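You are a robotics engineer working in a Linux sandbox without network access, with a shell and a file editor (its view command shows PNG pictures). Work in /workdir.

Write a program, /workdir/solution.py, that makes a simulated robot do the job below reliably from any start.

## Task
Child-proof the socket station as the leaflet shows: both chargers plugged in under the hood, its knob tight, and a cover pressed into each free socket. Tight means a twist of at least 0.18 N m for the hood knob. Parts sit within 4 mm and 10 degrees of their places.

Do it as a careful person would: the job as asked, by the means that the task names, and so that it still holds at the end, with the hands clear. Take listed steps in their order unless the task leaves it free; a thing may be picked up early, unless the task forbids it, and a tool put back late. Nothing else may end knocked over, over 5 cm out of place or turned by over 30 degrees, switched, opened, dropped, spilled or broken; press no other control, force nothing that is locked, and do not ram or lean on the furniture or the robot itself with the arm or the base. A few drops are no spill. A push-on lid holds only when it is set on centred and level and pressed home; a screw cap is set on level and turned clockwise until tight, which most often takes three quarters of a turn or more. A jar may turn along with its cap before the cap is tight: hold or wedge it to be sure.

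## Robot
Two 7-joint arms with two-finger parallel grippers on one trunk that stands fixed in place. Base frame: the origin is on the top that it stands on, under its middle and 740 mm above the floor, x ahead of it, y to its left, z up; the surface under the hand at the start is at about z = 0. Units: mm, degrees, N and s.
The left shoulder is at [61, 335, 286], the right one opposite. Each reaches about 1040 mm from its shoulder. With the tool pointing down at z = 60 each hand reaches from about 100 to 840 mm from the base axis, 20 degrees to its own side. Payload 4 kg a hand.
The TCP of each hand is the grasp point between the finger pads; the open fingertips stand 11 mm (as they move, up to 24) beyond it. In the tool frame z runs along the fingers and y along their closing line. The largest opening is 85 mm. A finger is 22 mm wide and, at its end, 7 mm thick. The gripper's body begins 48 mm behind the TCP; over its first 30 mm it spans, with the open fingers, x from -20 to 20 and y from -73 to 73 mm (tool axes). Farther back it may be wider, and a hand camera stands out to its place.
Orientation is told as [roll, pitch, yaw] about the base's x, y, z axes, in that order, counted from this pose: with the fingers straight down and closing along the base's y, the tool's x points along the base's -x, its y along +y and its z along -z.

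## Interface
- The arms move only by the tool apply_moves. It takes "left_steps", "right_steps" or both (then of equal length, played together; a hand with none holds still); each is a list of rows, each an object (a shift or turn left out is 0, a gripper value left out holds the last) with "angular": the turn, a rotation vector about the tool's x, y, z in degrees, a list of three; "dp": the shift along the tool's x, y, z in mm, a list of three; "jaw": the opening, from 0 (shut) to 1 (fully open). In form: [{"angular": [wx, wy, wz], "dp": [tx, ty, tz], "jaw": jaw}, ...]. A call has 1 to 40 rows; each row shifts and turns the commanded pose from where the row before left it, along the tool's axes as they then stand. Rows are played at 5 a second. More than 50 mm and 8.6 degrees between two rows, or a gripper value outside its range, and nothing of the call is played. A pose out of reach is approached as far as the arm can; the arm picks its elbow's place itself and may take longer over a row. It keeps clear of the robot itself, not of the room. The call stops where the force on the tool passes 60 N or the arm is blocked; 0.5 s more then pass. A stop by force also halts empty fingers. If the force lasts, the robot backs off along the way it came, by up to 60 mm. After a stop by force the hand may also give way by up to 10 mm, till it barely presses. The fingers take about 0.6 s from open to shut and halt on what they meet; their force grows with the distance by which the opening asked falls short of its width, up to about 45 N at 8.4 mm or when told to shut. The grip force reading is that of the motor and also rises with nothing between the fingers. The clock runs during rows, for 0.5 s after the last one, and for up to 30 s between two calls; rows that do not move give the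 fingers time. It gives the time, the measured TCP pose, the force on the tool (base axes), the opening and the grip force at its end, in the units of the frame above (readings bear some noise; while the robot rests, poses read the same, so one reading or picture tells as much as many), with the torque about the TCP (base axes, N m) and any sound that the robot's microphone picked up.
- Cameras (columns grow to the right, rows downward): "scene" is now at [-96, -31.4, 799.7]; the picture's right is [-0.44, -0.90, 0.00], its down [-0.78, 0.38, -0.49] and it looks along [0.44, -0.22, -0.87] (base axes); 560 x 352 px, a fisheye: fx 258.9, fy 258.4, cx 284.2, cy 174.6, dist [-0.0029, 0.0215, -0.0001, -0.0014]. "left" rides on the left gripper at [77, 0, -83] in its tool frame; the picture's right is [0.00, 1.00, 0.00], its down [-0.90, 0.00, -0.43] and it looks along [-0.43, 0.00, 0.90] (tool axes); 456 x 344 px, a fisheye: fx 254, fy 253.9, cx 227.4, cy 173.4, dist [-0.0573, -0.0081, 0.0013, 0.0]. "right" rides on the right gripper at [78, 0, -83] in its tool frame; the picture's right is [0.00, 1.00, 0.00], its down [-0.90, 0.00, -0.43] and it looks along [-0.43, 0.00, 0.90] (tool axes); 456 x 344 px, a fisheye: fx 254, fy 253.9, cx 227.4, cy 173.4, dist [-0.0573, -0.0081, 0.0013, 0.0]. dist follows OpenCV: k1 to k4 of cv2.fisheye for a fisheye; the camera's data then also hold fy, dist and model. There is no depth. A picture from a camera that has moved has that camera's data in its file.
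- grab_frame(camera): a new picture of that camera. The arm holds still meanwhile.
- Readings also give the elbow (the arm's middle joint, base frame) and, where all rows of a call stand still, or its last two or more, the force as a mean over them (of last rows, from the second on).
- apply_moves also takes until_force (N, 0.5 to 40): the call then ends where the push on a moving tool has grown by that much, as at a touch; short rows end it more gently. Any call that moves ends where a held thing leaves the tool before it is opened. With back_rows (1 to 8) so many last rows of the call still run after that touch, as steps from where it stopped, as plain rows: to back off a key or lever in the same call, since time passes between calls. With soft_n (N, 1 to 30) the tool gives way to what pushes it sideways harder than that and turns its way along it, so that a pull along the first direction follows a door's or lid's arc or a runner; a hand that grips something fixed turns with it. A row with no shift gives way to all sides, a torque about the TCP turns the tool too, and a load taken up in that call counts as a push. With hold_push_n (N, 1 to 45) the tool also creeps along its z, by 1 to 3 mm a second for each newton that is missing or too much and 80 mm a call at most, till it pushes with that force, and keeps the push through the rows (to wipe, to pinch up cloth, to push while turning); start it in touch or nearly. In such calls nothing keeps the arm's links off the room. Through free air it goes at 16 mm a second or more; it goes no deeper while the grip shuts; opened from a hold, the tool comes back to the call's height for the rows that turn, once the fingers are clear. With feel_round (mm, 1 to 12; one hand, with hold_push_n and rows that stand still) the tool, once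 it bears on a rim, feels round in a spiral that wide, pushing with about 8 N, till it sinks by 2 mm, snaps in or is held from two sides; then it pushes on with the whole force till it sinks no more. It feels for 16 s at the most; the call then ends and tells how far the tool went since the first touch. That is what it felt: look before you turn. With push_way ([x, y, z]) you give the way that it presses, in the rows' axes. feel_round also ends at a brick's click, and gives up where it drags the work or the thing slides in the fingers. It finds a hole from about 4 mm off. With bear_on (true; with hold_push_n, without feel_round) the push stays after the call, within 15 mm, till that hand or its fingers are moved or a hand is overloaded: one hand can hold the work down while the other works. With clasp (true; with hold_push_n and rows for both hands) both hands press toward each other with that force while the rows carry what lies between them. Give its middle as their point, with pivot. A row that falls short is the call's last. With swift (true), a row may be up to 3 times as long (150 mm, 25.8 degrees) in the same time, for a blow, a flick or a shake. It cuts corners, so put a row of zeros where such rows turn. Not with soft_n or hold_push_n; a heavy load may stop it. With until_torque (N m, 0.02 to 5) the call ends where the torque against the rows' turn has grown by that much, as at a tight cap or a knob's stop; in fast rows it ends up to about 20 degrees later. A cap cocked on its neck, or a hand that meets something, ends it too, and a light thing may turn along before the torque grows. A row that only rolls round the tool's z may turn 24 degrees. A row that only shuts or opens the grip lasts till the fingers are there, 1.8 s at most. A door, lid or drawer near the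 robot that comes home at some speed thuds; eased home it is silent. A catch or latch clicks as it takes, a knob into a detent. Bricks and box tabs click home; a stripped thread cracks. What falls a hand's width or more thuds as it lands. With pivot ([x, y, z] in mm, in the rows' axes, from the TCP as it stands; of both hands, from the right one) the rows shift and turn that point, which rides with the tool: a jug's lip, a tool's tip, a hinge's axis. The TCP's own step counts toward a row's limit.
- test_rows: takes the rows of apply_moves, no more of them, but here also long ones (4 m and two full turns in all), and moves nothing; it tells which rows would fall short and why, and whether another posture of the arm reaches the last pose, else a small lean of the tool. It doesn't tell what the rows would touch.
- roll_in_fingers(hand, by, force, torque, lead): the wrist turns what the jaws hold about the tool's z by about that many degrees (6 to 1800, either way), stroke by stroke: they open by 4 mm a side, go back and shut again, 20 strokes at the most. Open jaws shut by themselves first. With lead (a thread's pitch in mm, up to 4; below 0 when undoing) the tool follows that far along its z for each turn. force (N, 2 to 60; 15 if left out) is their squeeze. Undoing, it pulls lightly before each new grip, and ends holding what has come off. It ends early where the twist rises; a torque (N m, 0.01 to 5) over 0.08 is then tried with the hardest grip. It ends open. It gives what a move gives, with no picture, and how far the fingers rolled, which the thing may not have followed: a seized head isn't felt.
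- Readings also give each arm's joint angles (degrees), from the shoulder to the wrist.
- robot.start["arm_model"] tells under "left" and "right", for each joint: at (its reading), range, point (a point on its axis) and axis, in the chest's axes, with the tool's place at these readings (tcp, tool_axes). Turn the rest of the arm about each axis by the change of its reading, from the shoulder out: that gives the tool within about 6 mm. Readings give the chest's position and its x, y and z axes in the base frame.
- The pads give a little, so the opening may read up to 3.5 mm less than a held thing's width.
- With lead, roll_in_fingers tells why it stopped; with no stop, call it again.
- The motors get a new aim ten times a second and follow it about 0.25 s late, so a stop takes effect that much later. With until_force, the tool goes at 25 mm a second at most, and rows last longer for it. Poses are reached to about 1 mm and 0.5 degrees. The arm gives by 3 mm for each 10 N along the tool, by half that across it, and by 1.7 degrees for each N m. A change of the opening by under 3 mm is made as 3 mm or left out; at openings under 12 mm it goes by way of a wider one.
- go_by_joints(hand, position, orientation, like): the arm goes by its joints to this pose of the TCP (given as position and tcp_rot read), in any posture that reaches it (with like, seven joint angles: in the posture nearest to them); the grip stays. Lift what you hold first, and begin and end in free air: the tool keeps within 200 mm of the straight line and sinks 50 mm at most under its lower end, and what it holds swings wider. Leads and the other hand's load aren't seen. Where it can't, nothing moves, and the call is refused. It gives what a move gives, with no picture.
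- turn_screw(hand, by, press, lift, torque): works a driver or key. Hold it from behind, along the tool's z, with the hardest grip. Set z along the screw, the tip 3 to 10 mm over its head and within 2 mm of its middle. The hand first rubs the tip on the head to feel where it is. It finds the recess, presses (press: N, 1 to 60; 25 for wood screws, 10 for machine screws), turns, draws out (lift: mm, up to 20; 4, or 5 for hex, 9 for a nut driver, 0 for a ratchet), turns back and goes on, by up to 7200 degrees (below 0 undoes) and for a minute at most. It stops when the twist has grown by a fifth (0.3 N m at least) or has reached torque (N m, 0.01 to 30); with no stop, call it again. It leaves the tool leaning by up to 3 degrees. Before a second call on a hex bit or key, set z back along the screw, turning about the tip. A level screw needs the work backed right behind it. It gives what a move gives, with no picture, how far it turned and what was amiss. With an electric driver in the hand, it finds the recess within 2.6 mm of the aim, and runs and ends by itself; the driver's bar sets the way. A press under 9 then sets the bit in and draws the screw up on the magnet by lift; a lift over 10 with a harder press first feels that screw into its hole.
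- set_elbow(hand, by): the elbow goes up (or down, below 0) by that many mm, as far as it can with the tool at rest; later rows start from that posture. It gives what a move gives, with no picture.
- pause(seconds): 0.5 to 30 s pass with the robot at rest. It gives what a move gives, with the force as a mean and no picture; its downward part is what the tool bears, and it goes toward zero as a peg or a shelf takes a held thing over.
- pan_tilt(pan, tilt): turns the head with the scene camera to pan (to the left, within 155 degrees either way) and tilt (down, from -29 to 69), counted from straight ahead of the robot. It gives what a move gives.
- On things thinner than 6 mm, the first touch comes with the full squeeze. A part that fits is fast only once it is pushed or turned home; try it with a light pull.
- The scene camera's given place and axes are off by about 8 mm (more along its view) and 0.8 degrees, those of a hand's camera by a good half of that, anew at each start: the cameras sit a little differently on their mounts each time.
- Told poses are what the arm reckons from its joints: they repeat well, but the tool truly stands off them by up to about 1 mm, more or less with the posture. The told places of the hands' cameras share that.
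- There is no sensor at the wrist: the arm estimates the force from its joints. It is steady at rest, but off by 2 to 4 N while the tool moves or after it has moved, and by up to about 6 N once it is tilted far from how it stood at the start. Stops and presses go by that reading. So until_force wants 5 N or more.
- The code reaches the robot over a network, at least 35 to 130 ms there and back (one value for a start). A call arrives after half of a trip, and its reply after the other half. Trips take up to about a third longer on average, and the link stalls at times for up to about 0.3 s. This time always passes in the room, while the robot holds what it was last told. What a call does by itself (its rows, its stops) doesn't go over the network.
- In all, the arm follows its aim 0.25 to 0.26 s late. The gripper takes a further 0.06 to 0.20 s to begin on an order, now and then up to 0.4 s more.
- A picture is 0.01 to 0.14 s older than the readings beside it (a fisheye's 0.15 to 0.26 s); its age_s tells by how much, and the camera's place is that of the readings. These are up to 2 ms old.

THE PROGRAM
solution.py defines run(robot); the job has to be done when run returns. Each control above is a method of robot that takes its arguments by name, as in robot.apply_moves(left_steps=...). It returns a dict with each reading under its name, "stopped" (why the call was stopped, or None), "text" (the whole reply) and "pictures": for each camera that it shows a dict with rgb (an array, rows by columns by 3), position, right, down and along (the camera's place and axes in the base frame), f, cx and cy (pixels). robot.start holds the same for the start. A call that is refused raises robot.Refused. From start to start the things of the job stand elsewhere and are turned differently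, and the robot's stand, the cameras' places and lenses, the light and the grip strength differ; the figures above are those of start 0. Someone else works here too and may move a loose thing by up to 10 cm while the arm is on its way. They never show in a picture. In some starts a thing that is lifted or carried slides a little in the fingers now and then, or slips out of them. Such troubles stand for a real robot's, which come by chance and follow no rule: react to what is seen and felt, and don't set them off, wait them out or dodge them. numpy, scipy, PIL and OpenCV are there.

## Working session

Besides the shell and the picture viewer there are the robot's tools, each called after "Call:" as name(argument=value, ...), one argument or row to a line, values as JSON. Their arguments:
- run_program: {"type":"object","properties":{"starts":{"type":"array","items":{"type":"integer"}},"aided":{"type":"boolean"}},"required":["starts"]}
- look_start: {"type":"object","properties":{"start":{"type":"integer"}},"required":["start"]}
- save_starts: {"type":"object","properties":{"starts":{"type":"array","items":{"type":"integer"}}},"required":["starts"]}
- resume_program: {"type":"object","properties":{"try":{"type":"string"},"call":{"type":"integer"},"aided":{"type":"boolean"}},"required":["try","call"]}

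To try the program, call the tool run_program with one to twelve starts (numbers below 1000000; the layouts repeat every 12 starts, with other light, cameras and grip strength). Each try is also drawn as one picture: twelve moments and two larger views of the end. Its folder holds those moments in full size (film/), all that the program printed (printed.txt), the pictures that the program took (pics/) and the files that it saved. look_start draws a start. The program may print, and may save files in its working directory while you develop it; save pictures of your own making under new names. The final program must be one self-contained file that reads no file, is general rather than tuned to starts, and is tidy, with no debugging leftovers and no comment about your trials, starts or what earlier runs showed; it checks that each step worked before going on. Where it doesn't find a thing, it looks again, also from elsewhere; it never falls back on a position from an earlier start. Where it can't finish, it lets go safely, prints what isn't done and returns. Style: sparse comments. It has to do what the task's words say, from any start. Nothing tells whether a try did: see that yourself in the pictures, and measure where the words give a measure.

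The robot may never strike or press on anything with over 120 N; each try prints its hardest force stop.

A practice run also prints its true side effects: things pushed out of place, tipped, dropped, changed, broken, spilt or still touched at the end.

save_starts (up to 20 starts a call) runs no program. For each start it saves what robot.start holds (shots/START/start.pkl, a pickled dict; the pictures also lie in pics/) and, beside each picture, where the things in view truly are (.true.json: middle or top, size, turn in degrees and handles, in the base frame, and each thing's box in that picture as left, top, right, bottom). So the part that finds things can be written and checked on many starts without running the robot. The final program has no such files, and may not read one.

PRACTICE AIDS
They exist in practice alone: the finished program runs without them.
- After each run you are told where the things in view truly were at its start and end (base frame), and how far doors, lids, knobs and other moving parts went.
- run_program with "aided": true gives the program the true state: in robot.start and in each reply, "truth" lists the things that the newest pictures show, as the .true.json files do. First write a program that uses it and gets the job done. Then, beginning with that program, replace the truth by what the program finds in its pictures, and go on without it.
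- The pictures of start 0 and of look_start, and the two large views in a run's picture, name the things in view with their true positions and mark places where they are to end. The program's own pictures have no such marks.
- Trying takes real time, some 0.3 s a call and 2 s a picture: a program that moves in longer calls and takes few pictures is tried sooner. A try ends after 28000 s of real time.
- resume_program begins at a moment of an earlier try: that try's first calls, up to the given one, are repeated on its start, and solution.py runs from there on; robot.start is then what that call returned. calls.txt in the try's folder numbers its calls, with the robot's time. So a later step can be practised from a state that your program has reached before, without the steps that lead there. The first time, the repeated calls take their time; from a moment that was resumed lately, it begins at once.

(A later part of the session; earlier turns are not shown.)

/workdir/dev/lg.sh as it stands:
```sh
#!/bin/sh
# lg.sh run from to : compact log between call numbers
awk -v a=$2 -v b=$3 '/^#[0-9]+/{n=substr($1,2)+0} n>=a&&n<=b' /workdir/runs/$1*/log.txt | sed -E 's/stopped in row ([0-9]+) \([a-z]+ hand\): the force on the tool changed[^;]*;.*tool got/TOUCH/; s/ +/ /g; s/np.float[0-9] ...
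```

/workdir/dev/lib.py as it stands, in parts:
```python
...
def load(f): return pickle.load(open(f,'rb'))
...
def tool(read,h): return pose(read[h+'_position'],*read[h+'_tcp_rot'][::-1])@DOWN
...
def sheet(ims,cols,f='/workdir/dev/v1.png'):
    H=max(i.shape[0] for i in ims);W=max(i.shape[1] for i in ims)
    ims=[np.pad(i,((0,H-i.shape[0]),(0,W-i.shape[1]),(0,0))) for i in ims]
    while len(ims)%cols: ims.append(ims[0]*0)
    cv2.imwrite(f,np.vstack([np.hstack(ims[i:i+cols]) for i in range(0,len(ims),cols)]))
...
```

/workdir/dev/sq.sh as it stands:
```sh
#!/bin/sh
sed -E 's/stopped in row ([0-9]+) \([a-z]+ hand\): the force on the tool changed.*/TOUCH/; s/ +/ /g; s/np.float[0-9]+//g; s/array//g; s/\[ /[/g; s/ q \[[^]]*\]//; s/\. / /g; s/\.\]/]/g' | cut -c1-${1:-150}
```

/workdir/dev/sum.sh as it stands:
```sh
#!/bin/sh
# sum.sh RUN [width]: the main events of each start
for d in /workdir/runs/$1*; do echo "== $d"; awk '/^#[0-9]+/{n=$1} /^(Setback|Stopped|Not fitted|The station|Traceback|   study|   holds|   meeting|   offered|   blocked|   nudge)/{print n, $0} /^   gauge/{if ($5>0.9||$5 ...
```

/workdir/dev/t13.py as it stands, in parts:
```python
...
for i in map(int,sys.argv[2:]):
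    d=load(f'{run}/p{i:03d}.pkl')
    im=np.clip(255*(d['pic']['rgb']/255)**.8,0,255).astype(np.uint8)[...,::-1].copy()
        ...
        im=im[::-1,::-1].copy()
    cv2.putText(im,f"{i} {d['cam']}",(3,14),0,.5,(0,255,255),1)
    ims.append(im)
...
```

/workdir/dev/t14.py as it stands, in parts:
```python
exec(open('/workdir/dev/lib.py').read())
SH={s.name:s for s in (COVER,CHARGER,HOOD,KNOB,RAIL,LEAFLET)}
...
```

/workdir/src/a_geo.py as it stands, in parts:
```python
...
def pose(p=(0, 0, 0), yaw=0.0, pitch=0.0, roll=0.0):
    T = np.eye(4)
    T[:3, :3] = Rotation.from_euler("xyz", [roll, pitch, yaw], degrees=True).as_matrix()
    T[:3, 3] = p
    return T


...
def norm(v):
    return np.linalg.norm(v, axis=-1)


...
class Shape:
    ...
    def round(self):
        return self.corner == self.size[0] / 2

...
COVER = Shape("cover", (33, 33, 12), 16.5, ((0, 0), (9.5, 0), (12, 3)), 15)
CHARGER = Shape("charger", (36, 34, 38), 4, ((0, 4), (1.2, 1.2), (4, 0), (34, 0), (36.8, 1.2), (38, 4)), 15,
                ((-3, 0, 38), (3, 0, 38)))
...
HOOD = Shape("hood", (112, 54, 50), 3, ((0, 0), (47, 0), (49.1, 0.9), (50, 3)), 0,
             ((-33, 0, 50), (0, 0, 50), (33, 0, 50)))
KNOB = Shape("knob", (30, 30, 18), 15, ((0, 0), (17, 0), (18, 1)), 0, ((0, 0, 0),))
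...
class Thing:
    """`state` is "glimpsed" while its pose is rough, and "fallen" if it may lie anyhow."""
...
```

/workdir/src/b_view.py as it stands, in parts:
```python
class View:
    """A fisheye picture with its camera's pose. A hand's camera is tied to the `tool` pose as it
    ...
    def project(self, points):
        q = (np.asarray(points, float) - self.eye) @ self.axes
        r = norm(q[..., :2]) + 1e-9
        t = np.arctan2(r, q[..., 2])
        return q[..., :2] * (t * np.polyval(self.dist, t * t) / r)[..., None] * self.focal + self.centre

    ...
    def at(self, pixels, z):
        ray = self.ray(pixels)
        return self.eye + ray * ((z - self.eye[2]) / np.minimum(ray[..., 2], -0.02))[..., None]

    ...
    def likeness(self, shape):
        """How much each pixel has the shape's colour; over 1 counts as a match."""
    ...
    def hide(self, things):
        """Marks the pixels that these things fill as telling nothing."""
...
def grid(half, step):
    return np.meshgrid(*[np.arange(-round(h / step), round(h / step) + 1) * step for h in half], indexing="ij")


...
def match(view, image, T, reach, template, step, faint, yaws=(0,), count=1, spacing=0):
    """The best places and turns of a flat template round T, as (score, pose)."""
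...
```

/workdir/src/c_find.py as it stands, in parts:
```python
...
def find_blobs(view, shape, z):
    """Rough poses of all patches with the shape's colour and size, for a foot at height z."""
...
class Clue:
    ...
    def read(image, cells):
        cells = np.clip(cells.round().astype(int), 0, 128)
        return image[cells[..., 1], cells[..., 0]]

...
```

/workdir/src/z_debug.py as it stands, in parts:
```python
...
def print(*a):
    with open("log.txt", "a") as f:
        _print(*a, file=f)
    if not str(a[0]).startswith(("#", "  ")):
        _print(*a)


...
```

```bash
cd /workdir; ls runs | tail -5; dev/sum.sh 025_start20 | head -24; dev/sum.sh 025_start25
```

```text
024_start22
025_start20
025_start22
025_start25
025_start27
== /workdir/runs/025_start20
#83 Setback: the charger slipped out of the fingers.
#106 Setback: the charger is not where it was.
#129 Setback: the charger is not where it was.
#151 Setback: the charger is not where it was.
#173 Setback: the charger is not where it was.
#196 Setback: the charger is not where it was.
#219 Setback: the charger is not where it was.
#242 Setback: the charger is not where it was.
#265 Setback: the charger is not where it was.
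#288 Setback: the charger is not where it was.
#311 Setback: the charger is not where it was.
#334 Setback: the charger is not where it was.
#357 Setback: the charger is not where it was.
#357 Stopped: the charger is not where it was.
#361 Not fitted: charger, cover, charger, cover, cover, cover, cover, cover, hood, knob.
== /workdir/runs/025_start25
#86 Setback: the charger slipped out of the fingers.
#124 Setback: the right hand did not get where it was sent.
#167 study charger pic 34 [308.19 337.44 21.84] [336.17 343.1 32.8 164.11 56.06 -33.74] 0.16 | mine-true [-17.2 133.6 -7.4] yaw -94.0 tilt 0
#186 study charger pic 39 [295.64 176.64 19.97] [293.26 189.73 35.36 -36.79 55.09 -87.97] 0.62 | mine-true [0.4 0.4 0.6] yaw -90.0 tilt 63
#186 holds [(inf), (inf)]
#197 Setback: the charger could not be taken.
#248 study charger pic 50 [278.19 181.31 22.1 ] [289.99 190.27 31.81 -43.04 47.04 -90.88] 0.7 | mine-true [-0.3 1 -0.5] yaw -90.0 tilt 60
#248 holds [(inf), (inf)]
#250 nudge [265.36 189.94 63.07 0 0 -105 ] [326.95 173.44 63.07] 13.636217071759365
#252 Setback: the charger lay where it could not be gripped.
#299 study charger pic 58 [310.56 178.38 20.42] [303.52 164.57 37.75 179.85 37.05 -96.9 ] 0.24 | mine-true [-55.7 -46.5 -5.4] yaw -114.0 tilt 0
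#324 study charger pic 62 [277.27 180.09 20.2 ] [274.41 160.52 16.79 -87.94 2.01 -2.23] 0.35 | mine-true [-85.1 -46 -16.8] yaw -114.0 tilt 0
#343 study charger pic 67 [307.83 334.09 20.52] [329.58 318.72 15.66 -89.08 5.45 40.76] 0.19 | mine-true [-37.9 109.4 -18.2] yaw -114.0 tilt 0
#372 study charger pic 72 [341.79 18.95 22.15] [327.14 55.31 18.32 96.24 -0.85 132.72] 0.28 | mine-true [-47.5 -85.9 -9.9] yaw -132.0 tilt 180
#390 study charger pic 76 [343.61 55.33 22.51] [333.02 71.46 15.49 89.98 -0.3 25.04] 0.25 | mine-true [-45.1 -88 -11.5] yaw -132.0 tilt 180
#412 study charger pic 80 [443.61 -9.6 22.27] [395.09 -70.36 121.33 2.49 -6.89 -94.63] 0.23 | mine-true [11.7 -217.9 105.7] yaw -132.0 tilt 180
#431 study charger pic 85 [279.44 -298.91 21.29] [291.3 -290.82 17.7 94.68 -2.67 -80.4 ] 0.25 | mine-true [-103 -441.8 -10.2] yaw -132.0 tilt 180
#456 study charger pic 89 [198.14 -242.14 21.47] [195.51 -212.56 14.82 88.54 -0.32 -1.28] 0.18 | mine-true [-187.7 -373.1 -11.9] yaw -132.0 tilt 180
#495 study charger pic 95 [197.85 -184.47 21.63] [205.12 -182.88 14.71 -90.86 0.25 169.2 ] 0.2 | mine-true [-180 -343.2 -12.5] yaw -132.0 tilt 180
#513 study charger pic 99 [332.7 -125.94 21.6 ] [324.79 -157.27 16.23 89.22 3.07 -113.68] 0.21 | mine-true [-68.7 -301.7 -10.6] yaw -132.0 tilt 180
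#538 study charger pic 104 [251.37 -295.58 20.21] [260.61 -280.44 18.58 -117 -85.3 123.43] 0.15 | mine-true [-133.8 -430.7 -8.8] yaw -132.0 tilt 180
#573 study charger pic 110 [444.86 -43.75 20.31] [448.28 -32.51 38.9 -168.4 3.43 -171.61] 0.17 | mine-true [66.3 -183.7 0.7] yaw -132.0 tilt 180
#598 study charger pic 114 [443.57 -79.47 21.46] [438.32 -11.94 39.37 -176.85 8.13 91.35] 0.17 | mine-true [54.7 -162.6 1 ] yaw -132.0 tilt 180
#606 Setback: the charger is not where it was.
#649 study charger pic 124 [293.95 179.9 20.13] [295.44 164.88 37.57 178.32 37.88 -94.65] 0.33 | mine-true [-64.3 -46.1 -5.5] yaw -114.0 tilt 0
#668 study charger pic 129 [308.46 335.94 20.41] [327.05 319.08 16.01 -90.89 4.8 35.2 ] 0.21 | mine-true [-39.6 110.5 -18.2] yaw -114.0 tilt 0
#697 study charger pic 134 [340.95 20.49 22.34] [339.6 82.54 5.47 -89.09 0.87 170.3 ] 0.24 | mine-true [-45.3 -77.8 -21.3] yaw -132.0 tilt 180
#715 study charger pic 138 [344.29 55.16 22.32] [330.64 72.54 15.54 -91.31 0.05 -161.44] 0.23 | mine-true [-48.7 -87.4 -11.7] yaw -132.0 tilt 180
#737 study charger pic 142 [440.48 -16.38 22.74] [391.86 -77.55 122.57 -5.82 5.98 88.52] 0.27 | mine-true [7.7 -225.3 107 ] yaw -132.0 tilt 180
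#786 Setback: the charger is not where it was.
#823 study charger pic 157 [257.49 -298.52 22.08] [287.07 -291.7 11 -90.16 -1.98 92.67] 0.32 | mine-true [35.6 -415.2 -35 ] yaw -180.0 tilt 0
#847 study charger pic 161 [196.57 -221.55 22.53] [194.33 -211.9 15.24 81.36 1.68 0.62] 0.19 | mine-true [-45.5 -346.3 -29 ] yaw -180.0 tilt 0
#867 study charger pic 166 [291.09 175.97 20.87] [288.52 157.69 30.27 125.71 -1.53 175.88] 0.22 | mine-true [49 44 -22.4] yaw -180.0 tilt 0
#887 study charger pic 171 [341.55 57.22 20.64] [336.7 60.21 27.93 178.71 34.41 125.96] 0.19 | mine-true [-42.3 -93.9 -8.6] yaw -132.0 tilt 180
#909 study charger pic 175 [440.44 -62.95 22.08] [447.78 -47.13 39.89 -178.62 -5.69 -86.85] 0.17 | mine-true [65.1 -197.3 1.5] yaw -132.0 tilt 180
#933 study charger pic 179 [439.01 -25.47 21.53] [398.08 -86.96 120.1 50.7 2.5 -1.62] 0.29 | mine-true [15.1 -244.9 100.4] yaw -132.0 tilt 180
#960 Setback: the left arm was stopped on its way.
#992 Setback: the left arm was stopped on its way.
#994 Setback: the left hand did not get where it was sent.
#996 Setback: the left hand did not get where it was sent.
#998 Setback: the left hand did not get where it was sent.
#1000 Setback: the left hand did not get where it was sent.
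#1002 Setback: the left hand did not get where it was sent.
#1002 Stopped: the left hand did not get where it was sent.
#1004 Stopped: the left hand did not get where it was sent.
#1004 Not fitted: charger, cover, cover, cover, cover, cover, cover, hood, knob.
```

```bash
cd /workdir && dev/lg.sh 025_start20 83 130 170 | grep -v "swing\|push\| look" | head -50; echo; dev/lg.sh 025_start25 118 126 250; dev/lg.sh 025_start25 186 198 200 | grep -v stand;  dev/lg.sh 025_start25 248 254 250| grep -v stand; dev/lg.sh 025_start25 954 1004 260 | grep -v "stand\|rail"
```

```text
#83 184s jaw l [310. 163. 125. 0. 9. -165.] err [0.1 0.4 0.3] [-0.1 0.1 0.1] F [-1. -1. 1.] w 0.0 q [2. 134. -68.]
Setback: the charger slipped out of the fingers.
#91 201s jaw l [290. 30. 300. 0. 0. 120.] err [-0.3 -0.1 -0.1] [0.1 0.2 -0. ] F [-1. -1. -0.] w 84.8 q [-2. 96. 7.]
 stand cover [157.98 -317.08 22. 0. 0. 15.19] 0.84 | mine-true [1. -1.1 -0.5] yaw -98.0 tilt 0
 rail ((0.7), ([241.26, -327.88]), (82.7))
 stand cover [213.37 -324.35 22. 0. 0. 104.82] 0.96 | mine-true [1.4 -0.4 -0.5] yaw -98.0 tilt 0
 stand cover [269.17 -331.76 22. 0. 0. 104.5 ] 0.96 | mine-true [1.2 -0.8 -0.5] yaw -98.0 tilt 0
 stand cover [324.48 -338.96 22. 0. 0. 126.42] 0.75 | mine-true [1.5 0. -0.5] yaw -98.0 tilt 0
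 stand cover [162.71 236.44 22. 0. 0. 164.35] 0.96 | mine-true [0.7 -0.6 -0.5] yaw -88.0 tilt 0
 rail ((0.62), ([246.32, 239.69]), (-87.6))
 stand cover [218.67 238.17 22. 0. 0. 76.01] 1.0 | mine-true [0.7 0.2 -0.5] yaw -88.0 tilt 0
 stand charger [309.3 217.42 22. 0. 0. -0.5 ] 0.58 | mine-true [-9.7 24.4 13.5] yaw 0.0 tilt 46
 stand charger [274.68 239.64 22. 0. 0. 91.96] 0.92 | mine-true [0.7 -0.4 -0.5] yaw -88.0 tilt 0
 stand hood [347.18 321.72 0. 0. 0. 172.31] 0.93 | mine-true [1.2 -0.3 0. ] yaw -98.0 tilt 0
 stand knob [213.1 338.87 0. 0. 0. 74.75] 0.7 | mine-true [1.1 -1.1 0. ] yaw 164.0 tilt 0
 loose [('cover', 's', [158.0, -317.0]), ('cover', 's', [213.0, -324.0]), ('cover', 's', [269.0, -332.0]), ('cover', 's', [324.0, -339.0]), ('cover', 's', [163.0, 236.0])
 plan charger [309.3 217.42] [299.71 123.65] [2.63 2.61]
#102 232s jaw r [290. -30. 300. 0. 0. -120.] err [0.1 0.1 0.4] [-0. 0.1 0.2] F [1. -2. -1.] w 42.8 q [-3. 96. 7.]
 grip [0. 0. 36.01 0. 0. 180. ] 1.6131466656666358
 stand cover [161.23 236.04 22. 0. 0. 178.82] 0.91 | mine-true [-0.8 -1. -0.5] yaw -88.0 tilt 0
 rail ((0.42), ([244.65, 238.66]), (-87.7))
 stand cover [217.17 237.95 22. 0. 0. 90.7 ] 0.69 | mine-true [-0.8 -0.1 -0.5] yaw -88.0 tilt 0
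 stand charger [273.41 240.18 22. 0. 0. 92.47] 0.86 | mine-true [-0.6 0.2 -0.5] yaw -88.0 tilt 0
 stand charger [327.4 212.74 22. 0. 0. -178.49] 0.48 | mine-true [8.4 19.7 13.5] yaw 0.0 tilt 46
 rail ((0.28), ([249.95, 207.49]), (-86.5))
 stand hood [344.7 322.39 0. 0. 0. 172.75] 1.0 | mine-true [-1.3 0.4 0. ] yaw -98.0 tilt 0
 stand knob [211.08 339.15 0. 0. 0. 146.66] 0.98 | mine-true [-0.9 -0.9 -0. ] yaw 164.0 tilt 0
Setback: the charger is not where it was.
 stand cover [157.73 -317.06 22. 0. 0. 15.55] 0.9 | mine-true [0.7 -1.1 -0.5] yaw -98.0 tilt 0
 rail ((0.69), ([240.9 , -327.76]), (82.6))
 stand cover [213.03 -324.27 22. 0. 0. 78.49] 0.94 | mine-true [1. -0.3 -0.5] yaw -98.0 tilt 0
 stand cover [268.87 -331.61 22. 0. 0. 105.29] 0.98 | mine-true [0.9 -0.6 -0.5] yaw -98.0 tilt 0
 stand cover [324.57 -338.97 22. 0. 0. 129.59] 0.71 | mine-true [1.6 0. -0.5] yaw -98.0 tilt 0
 stand cover [162.34 235.95 22. 0. 0. 164.22] 0.98 | mine-true [0.3 -1.1 -0.5] yaw -88.0 tilt 0
 rail ((0.62), ([246.04, 239.38]), (-87.8))
 stand cover [218.42 237.75 22. 0. 0. 165.37] 1.0 | mine-true [0.4 -0.2 -0.5] yaw -88.0 tilt 0
 stand charger [309.26 216.97 22. 0. 0. 179.86] 0.58 | mine-true [-9.7 24. 13.5] yaw 0.0 tilt 46
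 stand charger [274.4 239.48 22. 0. 0. 91.9 ] 0.94 | mine-true [0.4 -0.5 -0.5] yaw -88.0 tilt 0
 stand hood [347.05 321.42 0. 0. 0. 172.23] 0.94 | mine-true [1. -0.6 0. ] yaw -98.0 tilt 0
 stand knob [213.13 338.73 0. 0. 0. 74.52] 0.77 | mine-true [1.1 -1.3 0. ] yaw 164.0 tilt 0
 loose [('cover', 's', [158.0, -317.0]), ('cover', 's', [213.0, -324.0]), ('cover', 's', [269.0, -332.0]), ('cover', 's', [325.0, -339.0]), ('cover', 's', [162.0, 236.0])
 plan charger [309.26 216.97] [299.71 123.65] [2.59 2.57]
#125 286s jaw r [290. -30. 300. 0. 0. -120.] err [-0.5 0. 0.2] [-0.1 -0. 0.2] F [0. -2. -2.] w 42.8 q [-2. 96. 7.]
 grip [0. 0. 36.01 0. 0. 0. ] 1.570828673941041
 stand cover [160.83 236.25 22. 0. 0. 179.12] 0.95 | mine-true [-1.2 -0.7 -0.5] yaw -88.0 tilt 0
 rail ((0.43), ([244.58, 238.74]), (-87.4))
 stand cover [216.87 238.22 22. 0. 0. 90.96] 0.73 | mine-true [-1.1 0.2 -0.5] yaw -88.0 tilt 0
 stand charger [273.34 240.17 22. 0. 0. 90.91] 0.81 | mine-true [-0.7 0.2 -0.5] yaw -88.0 tilt 0
 stand charger [327.38 213.08 22. 0. 0. 1.74] 0.47 | mine-true [8.4 20.1 13.5] yaw 0.0 tilt 46
 rail ((0.28), ([249.81, 207.85]), (93.2))

#118 256s swing r [291. 189. 100. -1. -26. -118.] err [-0.2 -0.1 -0. ] [-0. 0. -0.2] F [-1. -1. 2.] w 85.1 q [-0. 31. -3.]
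#119 259s swing r [265. 203. 100. 0. -35. -60.] err [-0.4 0.2 0.1] [-0. 0.2 0.2] F [0. -3. 2.] w 85.1 q [1. 36. 39.]
#121 look r pic 26
#122 262s push r [265. 203. 160. 0. -35. -60.] err [-0.6 -0.1 -36.4] [0.1 0.1 0.2] F [-0. -2. 0.] w 85.1 q [1. 34. 40.] right hand out of reach, approached as far as the arm can: row 1 (row 1: the arm would meet the other arm; short by 6.0 mm and 0.0
#123 262s push r [265. 203. 160. 0. -35. -60.] err [-0.4 -0. -36.1] [0. 0.1 0.2] F [-1. -2. 0.] w 85.1 q [1. 34. 40.] right hand out of reach, approached as far as the arm can: row 1 (row 1: the arm would meet the other arm; short by 18.0 mm and 0.0 
#124 263s push r [265. 203. 160. 0. -35. -60.] err [-0.1 0.2 -35.2] [0. 0.1 0.2] F [-1. -2. 0.] w 85.1 q [1. 34. 40.] right hand out of reach, approached as far as the arm can: row 1 (row 1: the arm would meet the other arm; short by 17.0 mm and 0.0 
Setback: the right hand did not get where it was sent.
#125 264s push r [265. 204. 150. 0. -35. -60.] err [0. 0. -25.2] [0. 0. 0.] F [-1. -2. 0.] w 85.1 q [1. 34. 40.] right hand out of reach, approached as far as the arm can: row 1 (row 1: the arm would meet the other arm; short by 8.0 mm and 0.0 degree
#126 267s swing r [278. 87. 225. 5. -17. -89.] err [-0. -0.2 -0.1] [0.1 -0.1 -0.1] F [0. -1. 1.] w 85.1 q [0. 74. 21.]
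#186 look l pic 39
 study charger pic 39 [295.64 176.64 19.97] [293.26 189.73 35.36 -36.79 55.09 -87.97] 0.62 | mine-true [0.4 0.4 0.6] yaw -90.0 tilt 63
 loose [('cover', 's', [359.0, -336.0]), ('cover', 's', [304.0, -338.0]), ('cover', 's', [248.0, -340.0]), ('cover', 's', [192.0, -342.0]), ('cover', 's', [176.0, 230.0]), ('cover', 's', [231.0, 224.0
 plan charger [293.26 189.73] [239.8 124.14] [58.39 58.81]
 holds [(inf), (inf)]
#187 406s jaw l [300. 168. 104. 0. -18. 120.] err [0.3 -0. -0.4] [0.1 0.2 -0.1] F [0. 2. -1.] w 43.5 q [-0. 117. 14.]
 grip [-1.37 0. 37.03 0. 6. 180. ] 58.38744790361679
#188 410s swing l [316. 167. 123. 32. -50. 98.] err [-0.2 -0.3 -0.3] [0. 0.1 0.3] F [-1. 0. -3.] w 43.5 q [-1. 81. 28.]
#190 look l pic 40
#192 412s push l [330. 175. 96. 32. -50. 97.] err [0.6 -0.1 -0.4] [-0. 0.1 0.2] F [-1. -1. 0.] w 43.5 q [-1. 80. 29.]
#193 415s push l [317. 167. 53. 32. -50. 97.] err [-0. -0.1 -0.1] [-0.1 0. 0.2] F [-2. -0. -1.] w 43.5 q [-1. 80. 27.]
#195 look l pic 41
#196 418s push l [324. 172. 76. 32. -50. 97.] err [0.1 0.2 0.5] [-0.1 0.2 0.2] F [0. -0. -2.] w 43.5 q [-1. 80. 28.]
#197 419s push l [324. 172. 116. 32. -50. 97.] err [-0.7 0.3 0.4] [0.1 0.1 0.2] F [-1. 1. -2.] w 43.5 q [-1. 81. 28.]
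Setback: the charger could not be taken.
#198 421s push l [323. 172. 150. 32. -50. 97.] err [0.6 -0.4 -0.2] [-0.1 0. -0.1] F [0. -1. -2.] w 43.5 q [-2. 80. 28.]
#248 look r pic 50
 study charger pic 50 [278.19 181.31 22.1 ] [289.99 190.27 31.81 -43.04 47.04 -90.88] 0.7 | mine-true [-0.3 1. -0.5] yaw -90.0 tilt 60
 loose [('cover', 's', [360.0, -336.0]), ('cover', 's', [304.0, -338.0]), ('cover', 's', [248.0, -340.0]), ('cover', 's', [192.0, -342.0]), ('cover', 's', [175.0, 231.0]), ('cover', 's', [230.0, 226.0]), ('charger', 's', [343.0, 216.0]), ('hood', 's'
 plan charger [289.99 190.27] [299.79 123.98] [1001. 1000.]
 holds [(inf), (inf)]
#249 525s jaw r [272. 203. 103. 0. -27. -75.] err [0.1 0.1 0.1] [-0.1 0. -0.1] F [-1. -1. -0.] w 0.0 q [-1. 37. 29.]
#250 528s swing r [265. 190. 123. 0. 0. -105.] err [0. 0.1 0.5] [0. 0. -0.2] F [-0. 0. -1.] w 0.0 q [-1. 77. 6.]
 nudge [265.36 189.94 63.07 0. 0. -105. ] [326.95 173.44 63.07] 13.636217071759365
#251 531s push r [265. 190. 63. 0. 0. -105.] err [-0.1 -0.2 -0.5] [-0. -0.1 -0.3] F [-0. -1. 3.] w 0.0 q [-1. 80. 6.]
#252 535s push r [327. 173. 63. 0. 0. -105.] err [0.5 -0.5 -0.3] [0. 0. 0.2] F [-2. -0. 0.] w 0.0 q [-2. 78. 12.]
Setback: the charger lay where it could not be gripped.
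#253 537s push r [327. 173. 113. 0. 0. -105.] err [-0.3 0.3 0.4] [0. 0. 0.] F [-1. -0. -1.] w 0.0 q [-2. 75. 12.]
#254 538s swing r [309. 71. 206. -0. 0. -113.] err [-0.2 -0.2 -0.2] [0.2 0.1 -0.1] F [-1. 0. 0.] w 0.0 q [-1. 90. 9.]
#954 1923s swing l [161. 387. 99. 0. -35. -150.] err [0.1 -0.2 -0.1] [-0. -0.1 0.1] F [-0. -2. 3.] w 85.1 q [0. 134. 0.]
#956 look l pic 182
#957 1927s swing l [161. 354. 99. 0. -35. 150.] err [-0.3 0. -0.1] [0.1 -0.1 -0.1] F [-1. 2. -0.] w 85.1 q [-0. 140. 4.]
#959 look l pic 183
#960 1932s swing l [140. 403. 99. 0. -35. -105.] err [0.8 -9.9 0.4] [5.4 -0.1 7.5] F [-0. -1. 2.] w 85.1 q [1. 138. -3.] the left forearm leant on something, up to 18 N stops so far: 1 stopped (left hand): the arm was blocked; the commanded pose is now the mea
Setback: the left arm was stopped on its way.
#961 1934s push l [141. 393. 149. -0. -35. -114.] err [0.4 0.8 -0.3] [0.2 0.1 0.1] F [1. -0. 1.] w 85.1 q [2. 135. -5.] the left forearm leant on something, up to 17 N stops so far: 1
#962 1937s swing l [178. 302. 187. 0. -26. -146.] err [-0.4 -0.6 -0.2] [0.2 -0. -0.1] F [-0. -1. 0.] w 85.1 q [-1. 136. -16.] stops so far: 1
#963 1939s swing l [216. 212. 224. 3. -17. -178.] err [-0.2 -0.2 -0.2] [0.2 -0.1 0.1] F [0. 2. -1.] w 85.1 q [-5. 124. -19.] stops so far: 1
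#964 1941s swing l [290. 30. 300. 0. 0. 120.] err [0. -0.3 0.3] [-0. -0.1 -0.1] F [0. -1. 0.] w 85.1 q [0. 96. 8.] stops so far: 1
#965 1945s swing l [430. 420. 500. 0. 0. 180.] err [-0.2 0. -0.2] [0. 0. 0.1] F [1. -2. -2.] w 85.1 q [1. 57. 14.] stops so far: 1
#969 1951s swing r [290. -30. 300. 0. 0. -120.] err [-0.1 -0.3 0. ] [-0.2 -0.2 0.3] F [2. -0. 2.] w 85.1 q [-2. 96. 7.] stops so far: 1
#970 1954s swing r [238. 96. 244. 4. 5. -143.] err [0.3 -0.2 -0.1] [-0.1 -0.3 0. ] F [-0. -1. 1.] w 85.1 q [0. 90. -37.] stops so far: 1
#971 1957s swing r [186. 222. 188. 0. 12. -165.] err [0.1 0.1 -0.3] [-0.1 -0.2 -0.1] F [-0. -1. 1.] w 85.1 q [0. 77. -74.] stops so far: 1
#973 look r pic 185
#974 1961s swing r [209. 77. 188. 4. 4. -141.] err [0.3 -0.2 0.2] [0. 0. 0.2] F [-0. 1. 0.] w 85.1 q [0. 101. -38.] stops so far: 1
#975 1964s swing r [233. -69. 188. -1. -2. -119.] err [-0.1 0. -0.1] [-0.2 0.2 -0.1] F [-0. 1. 1.] w 85.1 q [-1. 119. 5.] stops so far: 1
#976 1968s swing r [257. -215. 188. -6. 3. -97.] err [-0.2 0. -0.7] [0.1 -0.1 0.2] F [-1. 2. 1.] w 85.1 q [7. 130. 65.] stops so far: 1
#977 1972s swing r [280. -360. 188. 0. 12. -75.] err [0.3 -0.4 -0.2] [0. -0.2 0.3] F [-0. 2. 1.] w 85.1 q [2. 130. 134.] stops so far: 1
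#979 look r pic 186
#980 1977s swing r [258. -179. 189. 2. 13. -64.] err [-0.2 0.6 -0.5] [0.2 0.1 -0.1] F [-0. -2. 1.] w 85.1 q [-18. 132. 107.] stops so far: 1
#981 1980s swing r [236. 2. 190. 2. 17. -54.] err [0. -0.4 0.2] [-0.3 -0. -0. ] F [0. -1. 0.] w 85.1 q [-2. 118. 92.] stops so far: 1
#982 1982s swing r [214. 183. 190. 1. 22. -43.] err [0. 0.4 -0.3] [0.1 -0. -0.2] F [-1. -1. 1.] w 85.1 q [-1. 90. 90.] stops so far: 1
#983 1985s swing r [192. 364. 191. 0. 25. -30.] err [0.1 -0.4 -0.5] [0.2 -0.1 0. ] F [-1. -2. 1.] w 85.1 q [-0. 36. 84.] stops so far: 1
#985 look r pic 187
#986 1989s swing r [241. 167. 246. -8. 10. -77.] err [0.6 -0.3 0.5] [0.1 0.3 -0. ] F [-2. 0. 0.] w 85.1 q [-2. 78. 45.] stops so far: 1
#987 1992s swing r [290. -30. 300. 0. 0. -120.] err [-0.2 -0.3 0.2] [0.3 0.1 -0. ] F [-1. 1. 0.] w 85.1 q [2. 96. 8.] stops so far: 1
#988 1996s swing r [430. -420. 500. 0. 0. 180.] err [-0.3 -0.6 -0.2] [0.2 -0.1 0. ] F [-1. 1. 0.] w 85.1 q [2. 57. 14.] stops so far: 1
#989 1999s swing l [290. 30. 300. 0. 0. 120.] err [-0.1 -0.3 0. ] [0. 0.1 -0.2] F [2. 0. -1.] w 85.1 q [-2. 96. 7.] stops so far: 1
#990 2000s jaw l [290. 30. 300. 0. 0. 120.] err [0. -0.2 0. ] [0. 0.1 -0.3] F [2. 0. -1.] w 85.1 q [-2. 96. 7.] stops so far: 1
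#991 2004s swing l [136. 206. 199. 0. -18. -142.] err [-0.2 0.2 -0.2] [-0.2 0.1 0.2] F [0. -3. 0.] w 85.1 q [1. 141. -51.] stops so far: 1
#992 2010s swing l [-17. 382. 99. 0. -35. -45.] err [109.1 45. 36.5] [22.4 9.6 30.3] F [1. -1. -1.] w 85.1 q [5. 140. -11.] the left forearm leant on something, up to 40 N stops so far: 2 stopped (left hand): the arm was blocked; the commanded pose is now the 
Setback: the left arm was stopped on its way.
#993 2011s push l [92. 427. 150. -4. -26. -80.] err [-0.1 -0.2 0.3] [0.1 0.1 0.1] F [2. -0. 0.] w 85.1 q [6. 139. -12.] the left forearm leant on something, up to 8 N stops so far: 2
#994 2012s push l [224. 427. 150. -4. -26. -80.] err [-117.3 -1.2 0.3] [0.2 0.1 0.3] F [0. 1. 0.] w 85.1 q [4. 139. -14.] the left forearm leant on something, up to 56 N stops so far: 3 stopped in row 2 (left hand): the arm was blocked; the commanded pose is n
Setback: the left hand did not get where it was sent.
#995 2013s push l [107. 425. 150. -4. -26. -81.] err [0.1 0. 0.1] [0. 0. 0.1] F [0. 1. 0.] w 85.1 q [4. 139. -14.] the left forearm leant on something, up to 8 N stops so far: 3
#996 2014s push l [225. 425. 150. -4. -26. -81.] err [-111. -0.5 -0.2] [-0.1 -0. -0.2] F [0. -0. -1.] w 85.1 q [4. 139. -16.] the left forearm leant on something, up to 24 N stops so far: 4 stopped in row 2 (left hand): the arm was blocked; the commanded pose 
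Setback: the left hand did not get where it was sent.
#997 2015s push l [114. 425. 150. -4. -26. -81.] err [0. 0. 0.] [0. 0. 0.] F [0. -0. -1.] w 85.1 q [4. 139. -16.] the left forearm leant on something, up to 7 N stops so far: 4
#998 2016s push l [225. 425. 150. -4. -26. -81.] err [-107.7 0. 0.2] [0. 0. 0.] F [0. -1. 2.] w 85.1 q [3. 139. -16.] the left forearm leant on something, up to 25 N stops so far: 5 stopped in row 2 (left hand): the arm was blocked; the commanded pose is now t
Setback: the left hand did not get where it was sent.
#999 2017s push l [117. 425. 150. -4. -26. -81.] err [-0.2 -0.2 0. ] [0. 0. 0.] F [0. -1. 2.] w 85.1 q [3. 139. -16.] stops so far: 5
#1000 2018s push l [225. 425. 150. -4. -26. -81.] err [-94.4 -0.8 -0.1] [0. 0. 0.1] F [1. -0. 0.] w 85.1 q [2. 138. -18.] the left forearm leant on something, up to 27 N stops so far: 6 stopped in row 2 (left hand): the arm was blocked; the commanded pose is n
Setback: the left hand did not get where it was sent.
#1001 2019s push l [131. 424. 150. -4. -26. -81.] err [-0.2 -0.1 0. ] [-0. -0. -0.1] F [1. -0. 0.] w 85.1 q [2. 138. -18.] the left forearm leant on something, up to 4 N stops so far: 6
#1002 2020s push l [226. 424. 150. -4. -26. -81.] err [-89.1 -0.1 -0.1] [0. 0. 0.] F [-0. -0. 2.] w 85.1 q [2. 138. -19.] the left forearm leant on something, up to 23 N stops so far: 7 stopped in row 2 (left hand): the arm was blocked; the commanded pose is n
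Setback: the left hand did not get where it was sent.
Stopped: the left hand did not get where it was sent.
#1003 2021s push l [136. 424. 150. -4. -26. -81.] err [0. -0.1 0.1] [0. 0. 0.] F [-0. -0. 2.] w 85.1 q [2. 138. -19.] the left forearm leant on something, up to 10 N stops so far: 7
#1004 2022s push l [226. 424. 150. -4. -26. -81.] err [-64.2 -1. -0.1] [-0.1 0.1 -0.1] F [0. -2. 0.] w 85.1 q [-0. 136. -23.] the left forearm leant on something, up to 24 N stops so far: 8 stopped in row 3 (left hand): the arm was blocked; the commanded pose 
Stopped: the left hand did not get where it was sent.
Not fitted: charger, cover, cover, cover, cover, cover, cover, hood, knob.
```

```bash
cd /workdir && dev/lg.sh 025_start25 186 198 200 | grep stand; dev/lg.sh 025_start25 254 380 120 | grep "look\|study" | cut -c1-60 | tr '\n' ';'; cat > dev/t19.py <<'EOF'
exec(open('/workdir/dev/lib.py').read())
import sys
run=glob.glob('/workdir/runs/'+sys.argv[1]+'*')[0]
ims=[]
for i in map(int,sys.argv[2:]):
    d=load(f'{run}/p{i:03d}.pkl')
    v=View(d['pic'],tool(d['read'],d['cam']),d['mount'][d['cam']]) if d['cam']!='scene' else View(d['pic'])
    im=np.clip(255*(d['pic']['rgb']/255)**.8,0,255).astype(np.uint8)[...,::-1].copy()
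    for T in find_blobs(v,CHARGER,0): cv2.circle(im,tuple(v.project(T[:3,3]+[0,0,23]).astype(int)),4,(0,0,255),-1)
    cv2.putText(im,f"{i} {d['cam']}",(3,14),0,.5,(0,255,255),1)
    ims+=[im,np.dstack([np.clip(v.likeness(CHARGER)*127,0,255).astype(np.uint8)]*3)]
sheet(ims[::2]+ims[1::2],len(ims)//2)
EOF
python3 dev/t19.py 025_start25 51 54 68
```

```text
 stand charger [294.29 189.96 35.36 -36.79 55.09 -88.44] 0.77 | mine-true [1.4 0.6 0.6] yaw -90.0 tilt 63
 stand charger [292.05 191.33 35.36 -36.79 55.09 -85.38] 0.26 | mine-true [1.5 1.4 2.6] yaw -90.0 tilt 61
#265 look r pic 52;#271 look r pic 53;#276 look r pic 54;#281 look r pic 55;#287 look r pic 56;#293 look r pic 57;#299 look r pic 58; study charger pic 58 [310.56 178.38 20.42] [303.52 164.57 3;#303 look r pic 59;#309 look r pic 60;#317 look r pic 61;#324 look r pic 62; study charger pic 62 [277.27 180.09 20.2 ] [274.41 160.52 1;#327 look r pic 63;#332 look r pic 64;#336 look r pic 65;#340 look r pic 66;#343 look r pic 67; study charger pic 67 [307.83 334.09 20.52] [329.58 318.72 1;#348 look r pic 68;#353 look r pic 69;#357 look r pic 70;#364 look r pic 71;#372 look r pic 72; study charger pic 72 [341.79 18.95 22.15] [327.14 55.31 18.;#376 look r pic 73;#380 look r pic 74;
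```

View /workdir/dev/v1.png

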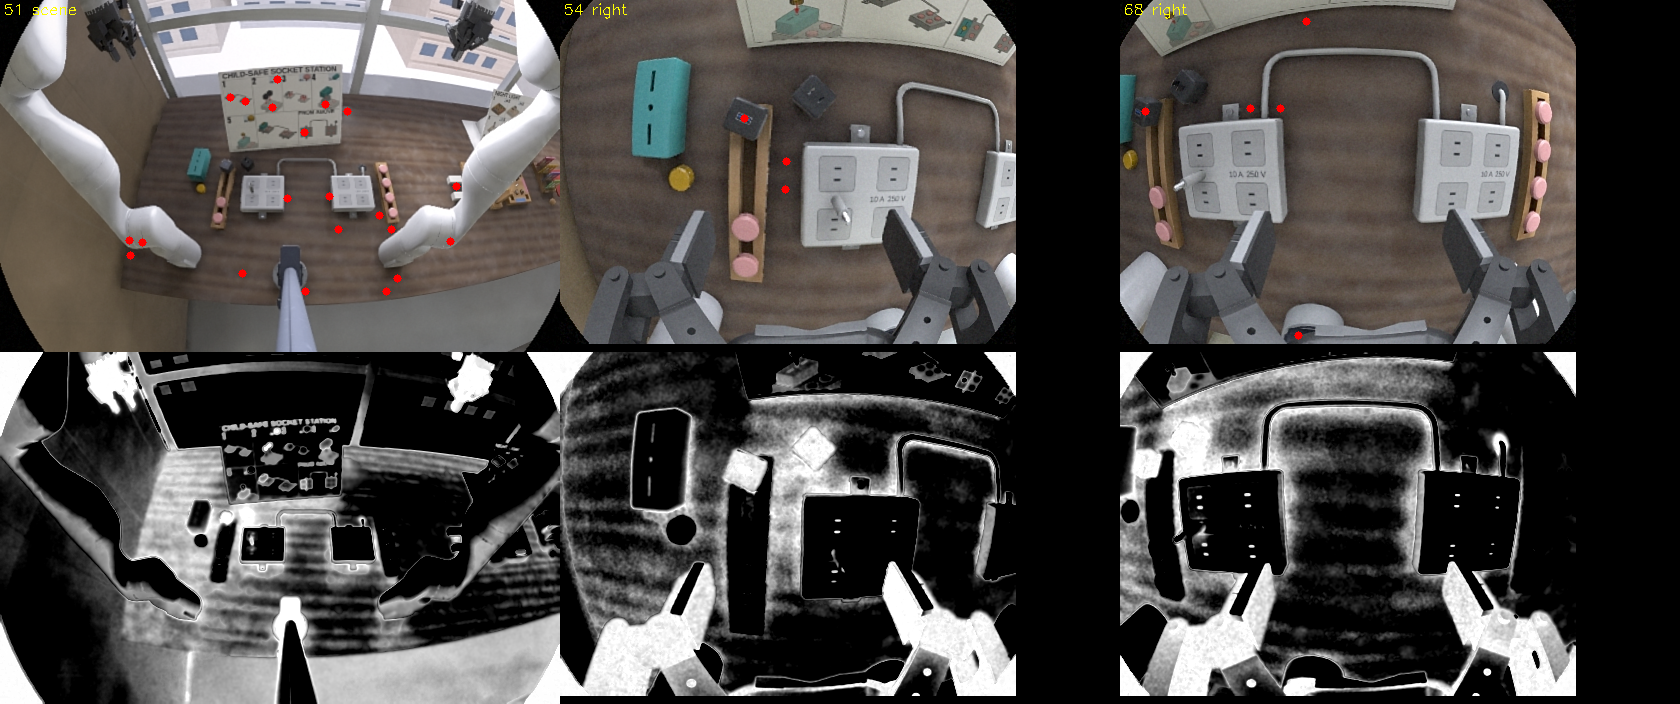

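```bash
cd /workdir && cat > dev/t20.py <<'EOF'
exec(open('/workdir/dev/lib.py').read())
import sys
from multiprocessing import Pool
def cands(v,shape,spot,mode):
    r=shape.size[1]*0.62
    x,y=grid((r*1.7,r*1.7),3)
    template=cv2.GaussianBlur((np.hypot(x,y)<r).astype(np.float32),(0,0),1)
    img=np.clip(v.likeness(shape),*mode[:2])
    img[200:]=mode[0]
    img=np.where(v.hidden>0,mode[0],img).astype(np.float32)
    return match(v,img,pose([*spot[:2],25]),170,template,3,mode[2],count=8,spacing=30)
MODES=[(0,2,.5),(.8,2,.3),(.8,2,.6),(1,2,.5),(1.2,2,.3)]
def one(f):
    d=load(f)
    if d['cam']=='scene' or not d['truth'] or d['held'] or d['read'][d['cam']+'_width']<80: return
    T=tool(d['read'],d['cam'])
    if T[2,3]<170: return
    v=View(d['pic'],T,d['mount'][d['cam']]); spot=v.at(np.array([227,130.]),20)
    out=[]
    for shape in (CHARGER,COVER,KNOB,HOOD):
        ts=[t for t in d['truth'] if shape.name==t['name'].split()[-1]]
        for t in ts:
            c=np.array(t['centre'])
            if t['tilt']<15 or norm(c[:2]-spot[:2])>150 or v.project(c)[1]>190: continue
            v.hide([Thing(shape,pose(np.array(u['centre'])-[0,0,(shape.size[2]-shape.blades)/2],u['yaw']+90)) for u in ts if u is not t])
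            rs=[]
            for m in MODES:
                C=cands(v,shape,spot,m); hit=[i for i,(s,U) in enumerate(C) if norm(v.project(U[:3,3])-v.project(c))<16]
                rs.append((hit[0],round(float(C[hit[0]][0]),2),round(float(max([s for i,(s,U) in enumerate(C) if i!=hit[0]],default=0)),2)) if hit else None)
            out.append((f[13:],shape.name,t['tilt'],rs))
    return out
if __name__=='__main__':
    fs=sorted(glob.glob('/workdir/runs/02[1-9]_*/p*.pkl'))
    with Pool(4) as p: R=[o for r in p.map(one,fs,20) if r for o in r]
    seen={}
    for o in R:
        k=(o[0][:12],o[1],o[2]); seen[k]=seen.get(k,0)+1
        if seen[k]<=2: print(*o)
    for s in ('charger','cover','knob','hood'):
        print(s,[[sum(1 for o in R if o[1]==s and o[3][m] and o[3][m][0]<k) for k in (1,3)] for m in range(len(MODES))],sum(o[1]==s for o in R))
EOF
nproc; OMP_NUM_THREADS=1 python3 dev/t20.py | cut -c1-170
```

```text
2
/022_start20/p023.pkl charger 90 [(0, 0.59, 0.48), (0, 0.7, 0.45), (0, 0.52, 0.31), (0, 0.54, 0.3), (0, 0.65, 0.33)]
/022_start20/p028.pkl charger 90 [(1, 0.52, 0.54), (0, 0.63, 0.5), (0, 0.46, 0.34), (0, 0.49, 0.33), (0, 0.6, 0.38)]
/022_start22/p023.pkl charger 180 [(0, 0.62, 0.48), (0, 0.68, 0.51), (0, 0.5, 0.36), (0, 0.51, 0.36), (0, 0.61, 0.42)]
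/022_start22/p024.pkl charger 180 [(0, 0.63, 0.47), (0, 0.68, 0.5), (0, 0.5, 0.34), (0, 0.51, 0.33), (0, 0.61, 0.39)]
/023_start22/p023.pkl charger 90 [(0, 0.54, 0.41), (0, 0.63, 0.32), (0, 0.46, 0.22), (0, 0.49, 0.25), (0, 0.6, 0.3)]
/023_start22/p039.pkl charger 90 [(0, 0.67, 0.5), (0, 0.71, 0.51), (0, 0.53, 0.4), (0, 0.53, 0.4), (0, 0.62, 0.46)]
/024_start22/p023.pkl charger 90 [(0, 0.56, 0.41), (0, 0.64, 0.34), (0, 0.48, 0.24), (0, 0.5, 0.26), (0, 0.61, 0.31)]
/024_start22/p049.pkl cover 180 [(0, 0.61, 0.03), (0, 0.5, 0.23), (0, 0.36, 0.15), (0, 0.34, 0.2), (0, 0.35, 0.27)]
/024_start22/p059.pkl cover 180 [(0, 0.69, 0.07), (0, 0.63, 0.24), (0, 0.42, 0.16), (0, 0.41, 0.21), (0, 0.48, 0.28)]
/024_start22/p137.pkl cover 92 [(0, 0.54, 0.06), (0, 0.42, 0.24), (0, 0.26, 0.16), (0, 0.23, 0.21), (4, 0.26, 0.28)]
/024_start22/p139.pkl cover 92 [(0, 0.56, 0.06), (0, 0.45, 0.24), (0, 0.28, 0.16), (0, 0.26, 0.21), (0, 0.3, 0.28)]
/025_start20/p023.pkl charger 46 [(0, 0.46, 0.39), (0, 0.51, 0.42), (0, 0.39, 0.29), (0, 0.4, 0.3), (0, 0.47, 0.35)]
/025_start20/p027.pkl charger 46 [(0, 0.46, 0.39), (0, 0.52, 0.41), (0, 0.39, 0.29), (0, 0.4, 0.29), (0, 0.48, 0.34)]
/025_start22/p023.pkl charger 90 [(0, 0.66, 0.48), (0, 0.73, 0.51), (0, 0.54, 0.36), (0, 0.55, 0.36), (0, 0.65, 0.42)]
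/025_start22/p033.pkl charger 90 [(0, 0.71, 0.47), (0, 0.79, 0.45), (0, 0.59, 0.34), (0, 0.6, 0.36), (0, 0.7, 0.39)]
/025_start22/p052.pkl cover 92 [(0, 0.52, 0.03), (0, 0.42, 0.22), (0, 0.25, 0.15), (0, 0.23, 0.19), (1, 0.25, 0.26)]
/025_start22/p054.pkl cover 92 [(0, 0.56, 0.03), (0, 0.47, 0.22), (0, 0.3, 0.14), (0, 0.28, 0.19), (0, 0.33, 0.26)]
/025_start22/p060.pkl cover 180 [(0, 0.73, 0.07), (0, 0.68, 0.24), (0, 0.47, 0.16), (0, 0.46, 0.21), (0, 0.54, 0.28)]
/025_start22/p063.pkl cover 180 [(0, 0.72, 0.06), (0, 0.65, 0.24), (0, 0.44, 0.16), (0, 0.43, 0.21), (0, 0.5, 0.27)]
/025_start22/p111.pkl cover 39 [(0, 0.77, 0.12), (0, 0.73, 0.24), (0, 0.51, 0.16), (0, 0.49, 0.21), (0, 0.57, 0.28)]
/025_start22/p129.pkl hood 90 [(2, 0.48, 0.63), None, None, None, None]
/025_start22/p146.pkl knob 180 [(0, 0.7, 0.31), (0, 0.68, 0.24), (0, 0.44, 0.16), (0, 0.41, 0.21), (0, 0.47, 0.27)]
/025_start25/p021.pkl charger 63 [(0, 0.56, 0.49), (0, 0.62, 0.48), (0, 0.47, 0.34), (0, 0.48, 0.32), (0, 0.56, 0.37)]
/025_start25/p023.pkl charger 63 [(0, 0.52, 0.52), (0, 0.57, 0.41), (0, 0.43, 0.29), (0, 0.44, 0.29), (0, 0.51, 0.32)]
/025_start25/p043.pkl charger 60 [(0, 0.52, 0.48), (0, 0.57, 0.48), (0, 0.42, 0.35), (0, 0.43, 0.34), (0, 0.5, 0.39)]
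/025_start25/p045.pkl charger 60 [(0, 0.53, 0.46), (0, 0.54, 0.37), (0, 0.4, 0.24), (0, 0.41, 0.22), (0, 0.49, 0.27)]
/025_start25/p054.pkl charger 180 [(2, 0.45, 0.56), (0, 0.53, 0.49), (0, 0.38, 0.33), (0, 0.41, 0.3), (0, 0.5, 0.31)]
/025_start25/p063.pkl charger 180 [(3, 0.44, 0.5), (0, 0.51, 0.48), (0, 0.37, 0.32), (0, 0.39, 0.3), (0, 0.48, 0.32)]
/025_start27/p021.pkl charger 90 [(0, 0.52, 0.48), (0, 0.6, 0.51), (0, 0.44, 0.37), (0, 0.46, 0.37), (0, 0.57, 0.43)]
/025_start27/p023.pkl charger 90 [(0, 0.48, 0.42), (0, 0.53, 0.45), (0, 0.39, 0.3), (0, 0.41, 0.29), (0, 0.49, 0.32)]
/025_start27/p193.pkl cover 46 [(0, 0.62, 0.06), (0, 0.53, 0.24), (0, 0.35, 0.16), (0, 0.33, 0.21), (0, 0.38, 0.27)]
/025_start27/p208.pkl cover 46 [(0, 0.57, 0.06), (0, 0.47, 0.24), (0, 0.29, 0.16), (0, 0.27, 0.21), (0, 0.31, 0.28)]
/025_start27/p218.pkl cover 180 [(0, 0.68, 0.13), (0, 0.6, 0.24), (0, 0.39, 0.16), (0, 0.37, 0.21), (0, 0.42, 0.28)]
/025_start27/p219.pkl cover 180 [(0, 0.67, 0.12), (0, 0.58, 0.24), (0, 0.37, 0.16), (0, 0.34, 0.21), (0, 0.38, 0.28)]
/025_start27/p285.pkl hood 25 [None, (1, 0.45, 0.51), (1, 0.35, 0.4), (1, 0.35, 0.4), (1, 0.4, 0.45)]
/025_start27/p286.pkl hood 25 [None, None, None, None, None]
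/025_start27/p298.pkl knob 180 [(0, 0.71, 0.14), (0, 0.67, 0.24), (0, 0.44, 0.16), (0, 0.41, 0.21), (0, 0.46, 0.27)]
charger [[67, 76], [76, 78], [76, 78], [78, 78], [78, 78]] 80
cover [[37, 37], [37, 37], [37, 37], [36, 37], [31, 34]] 37
knob [[2, 2], [2, 2], [2, 2], [2, 2], [2, 2]] 2
hood [[0, 1], [0, 2], [0, 1], [0, 2], [0, 2]] 6
```

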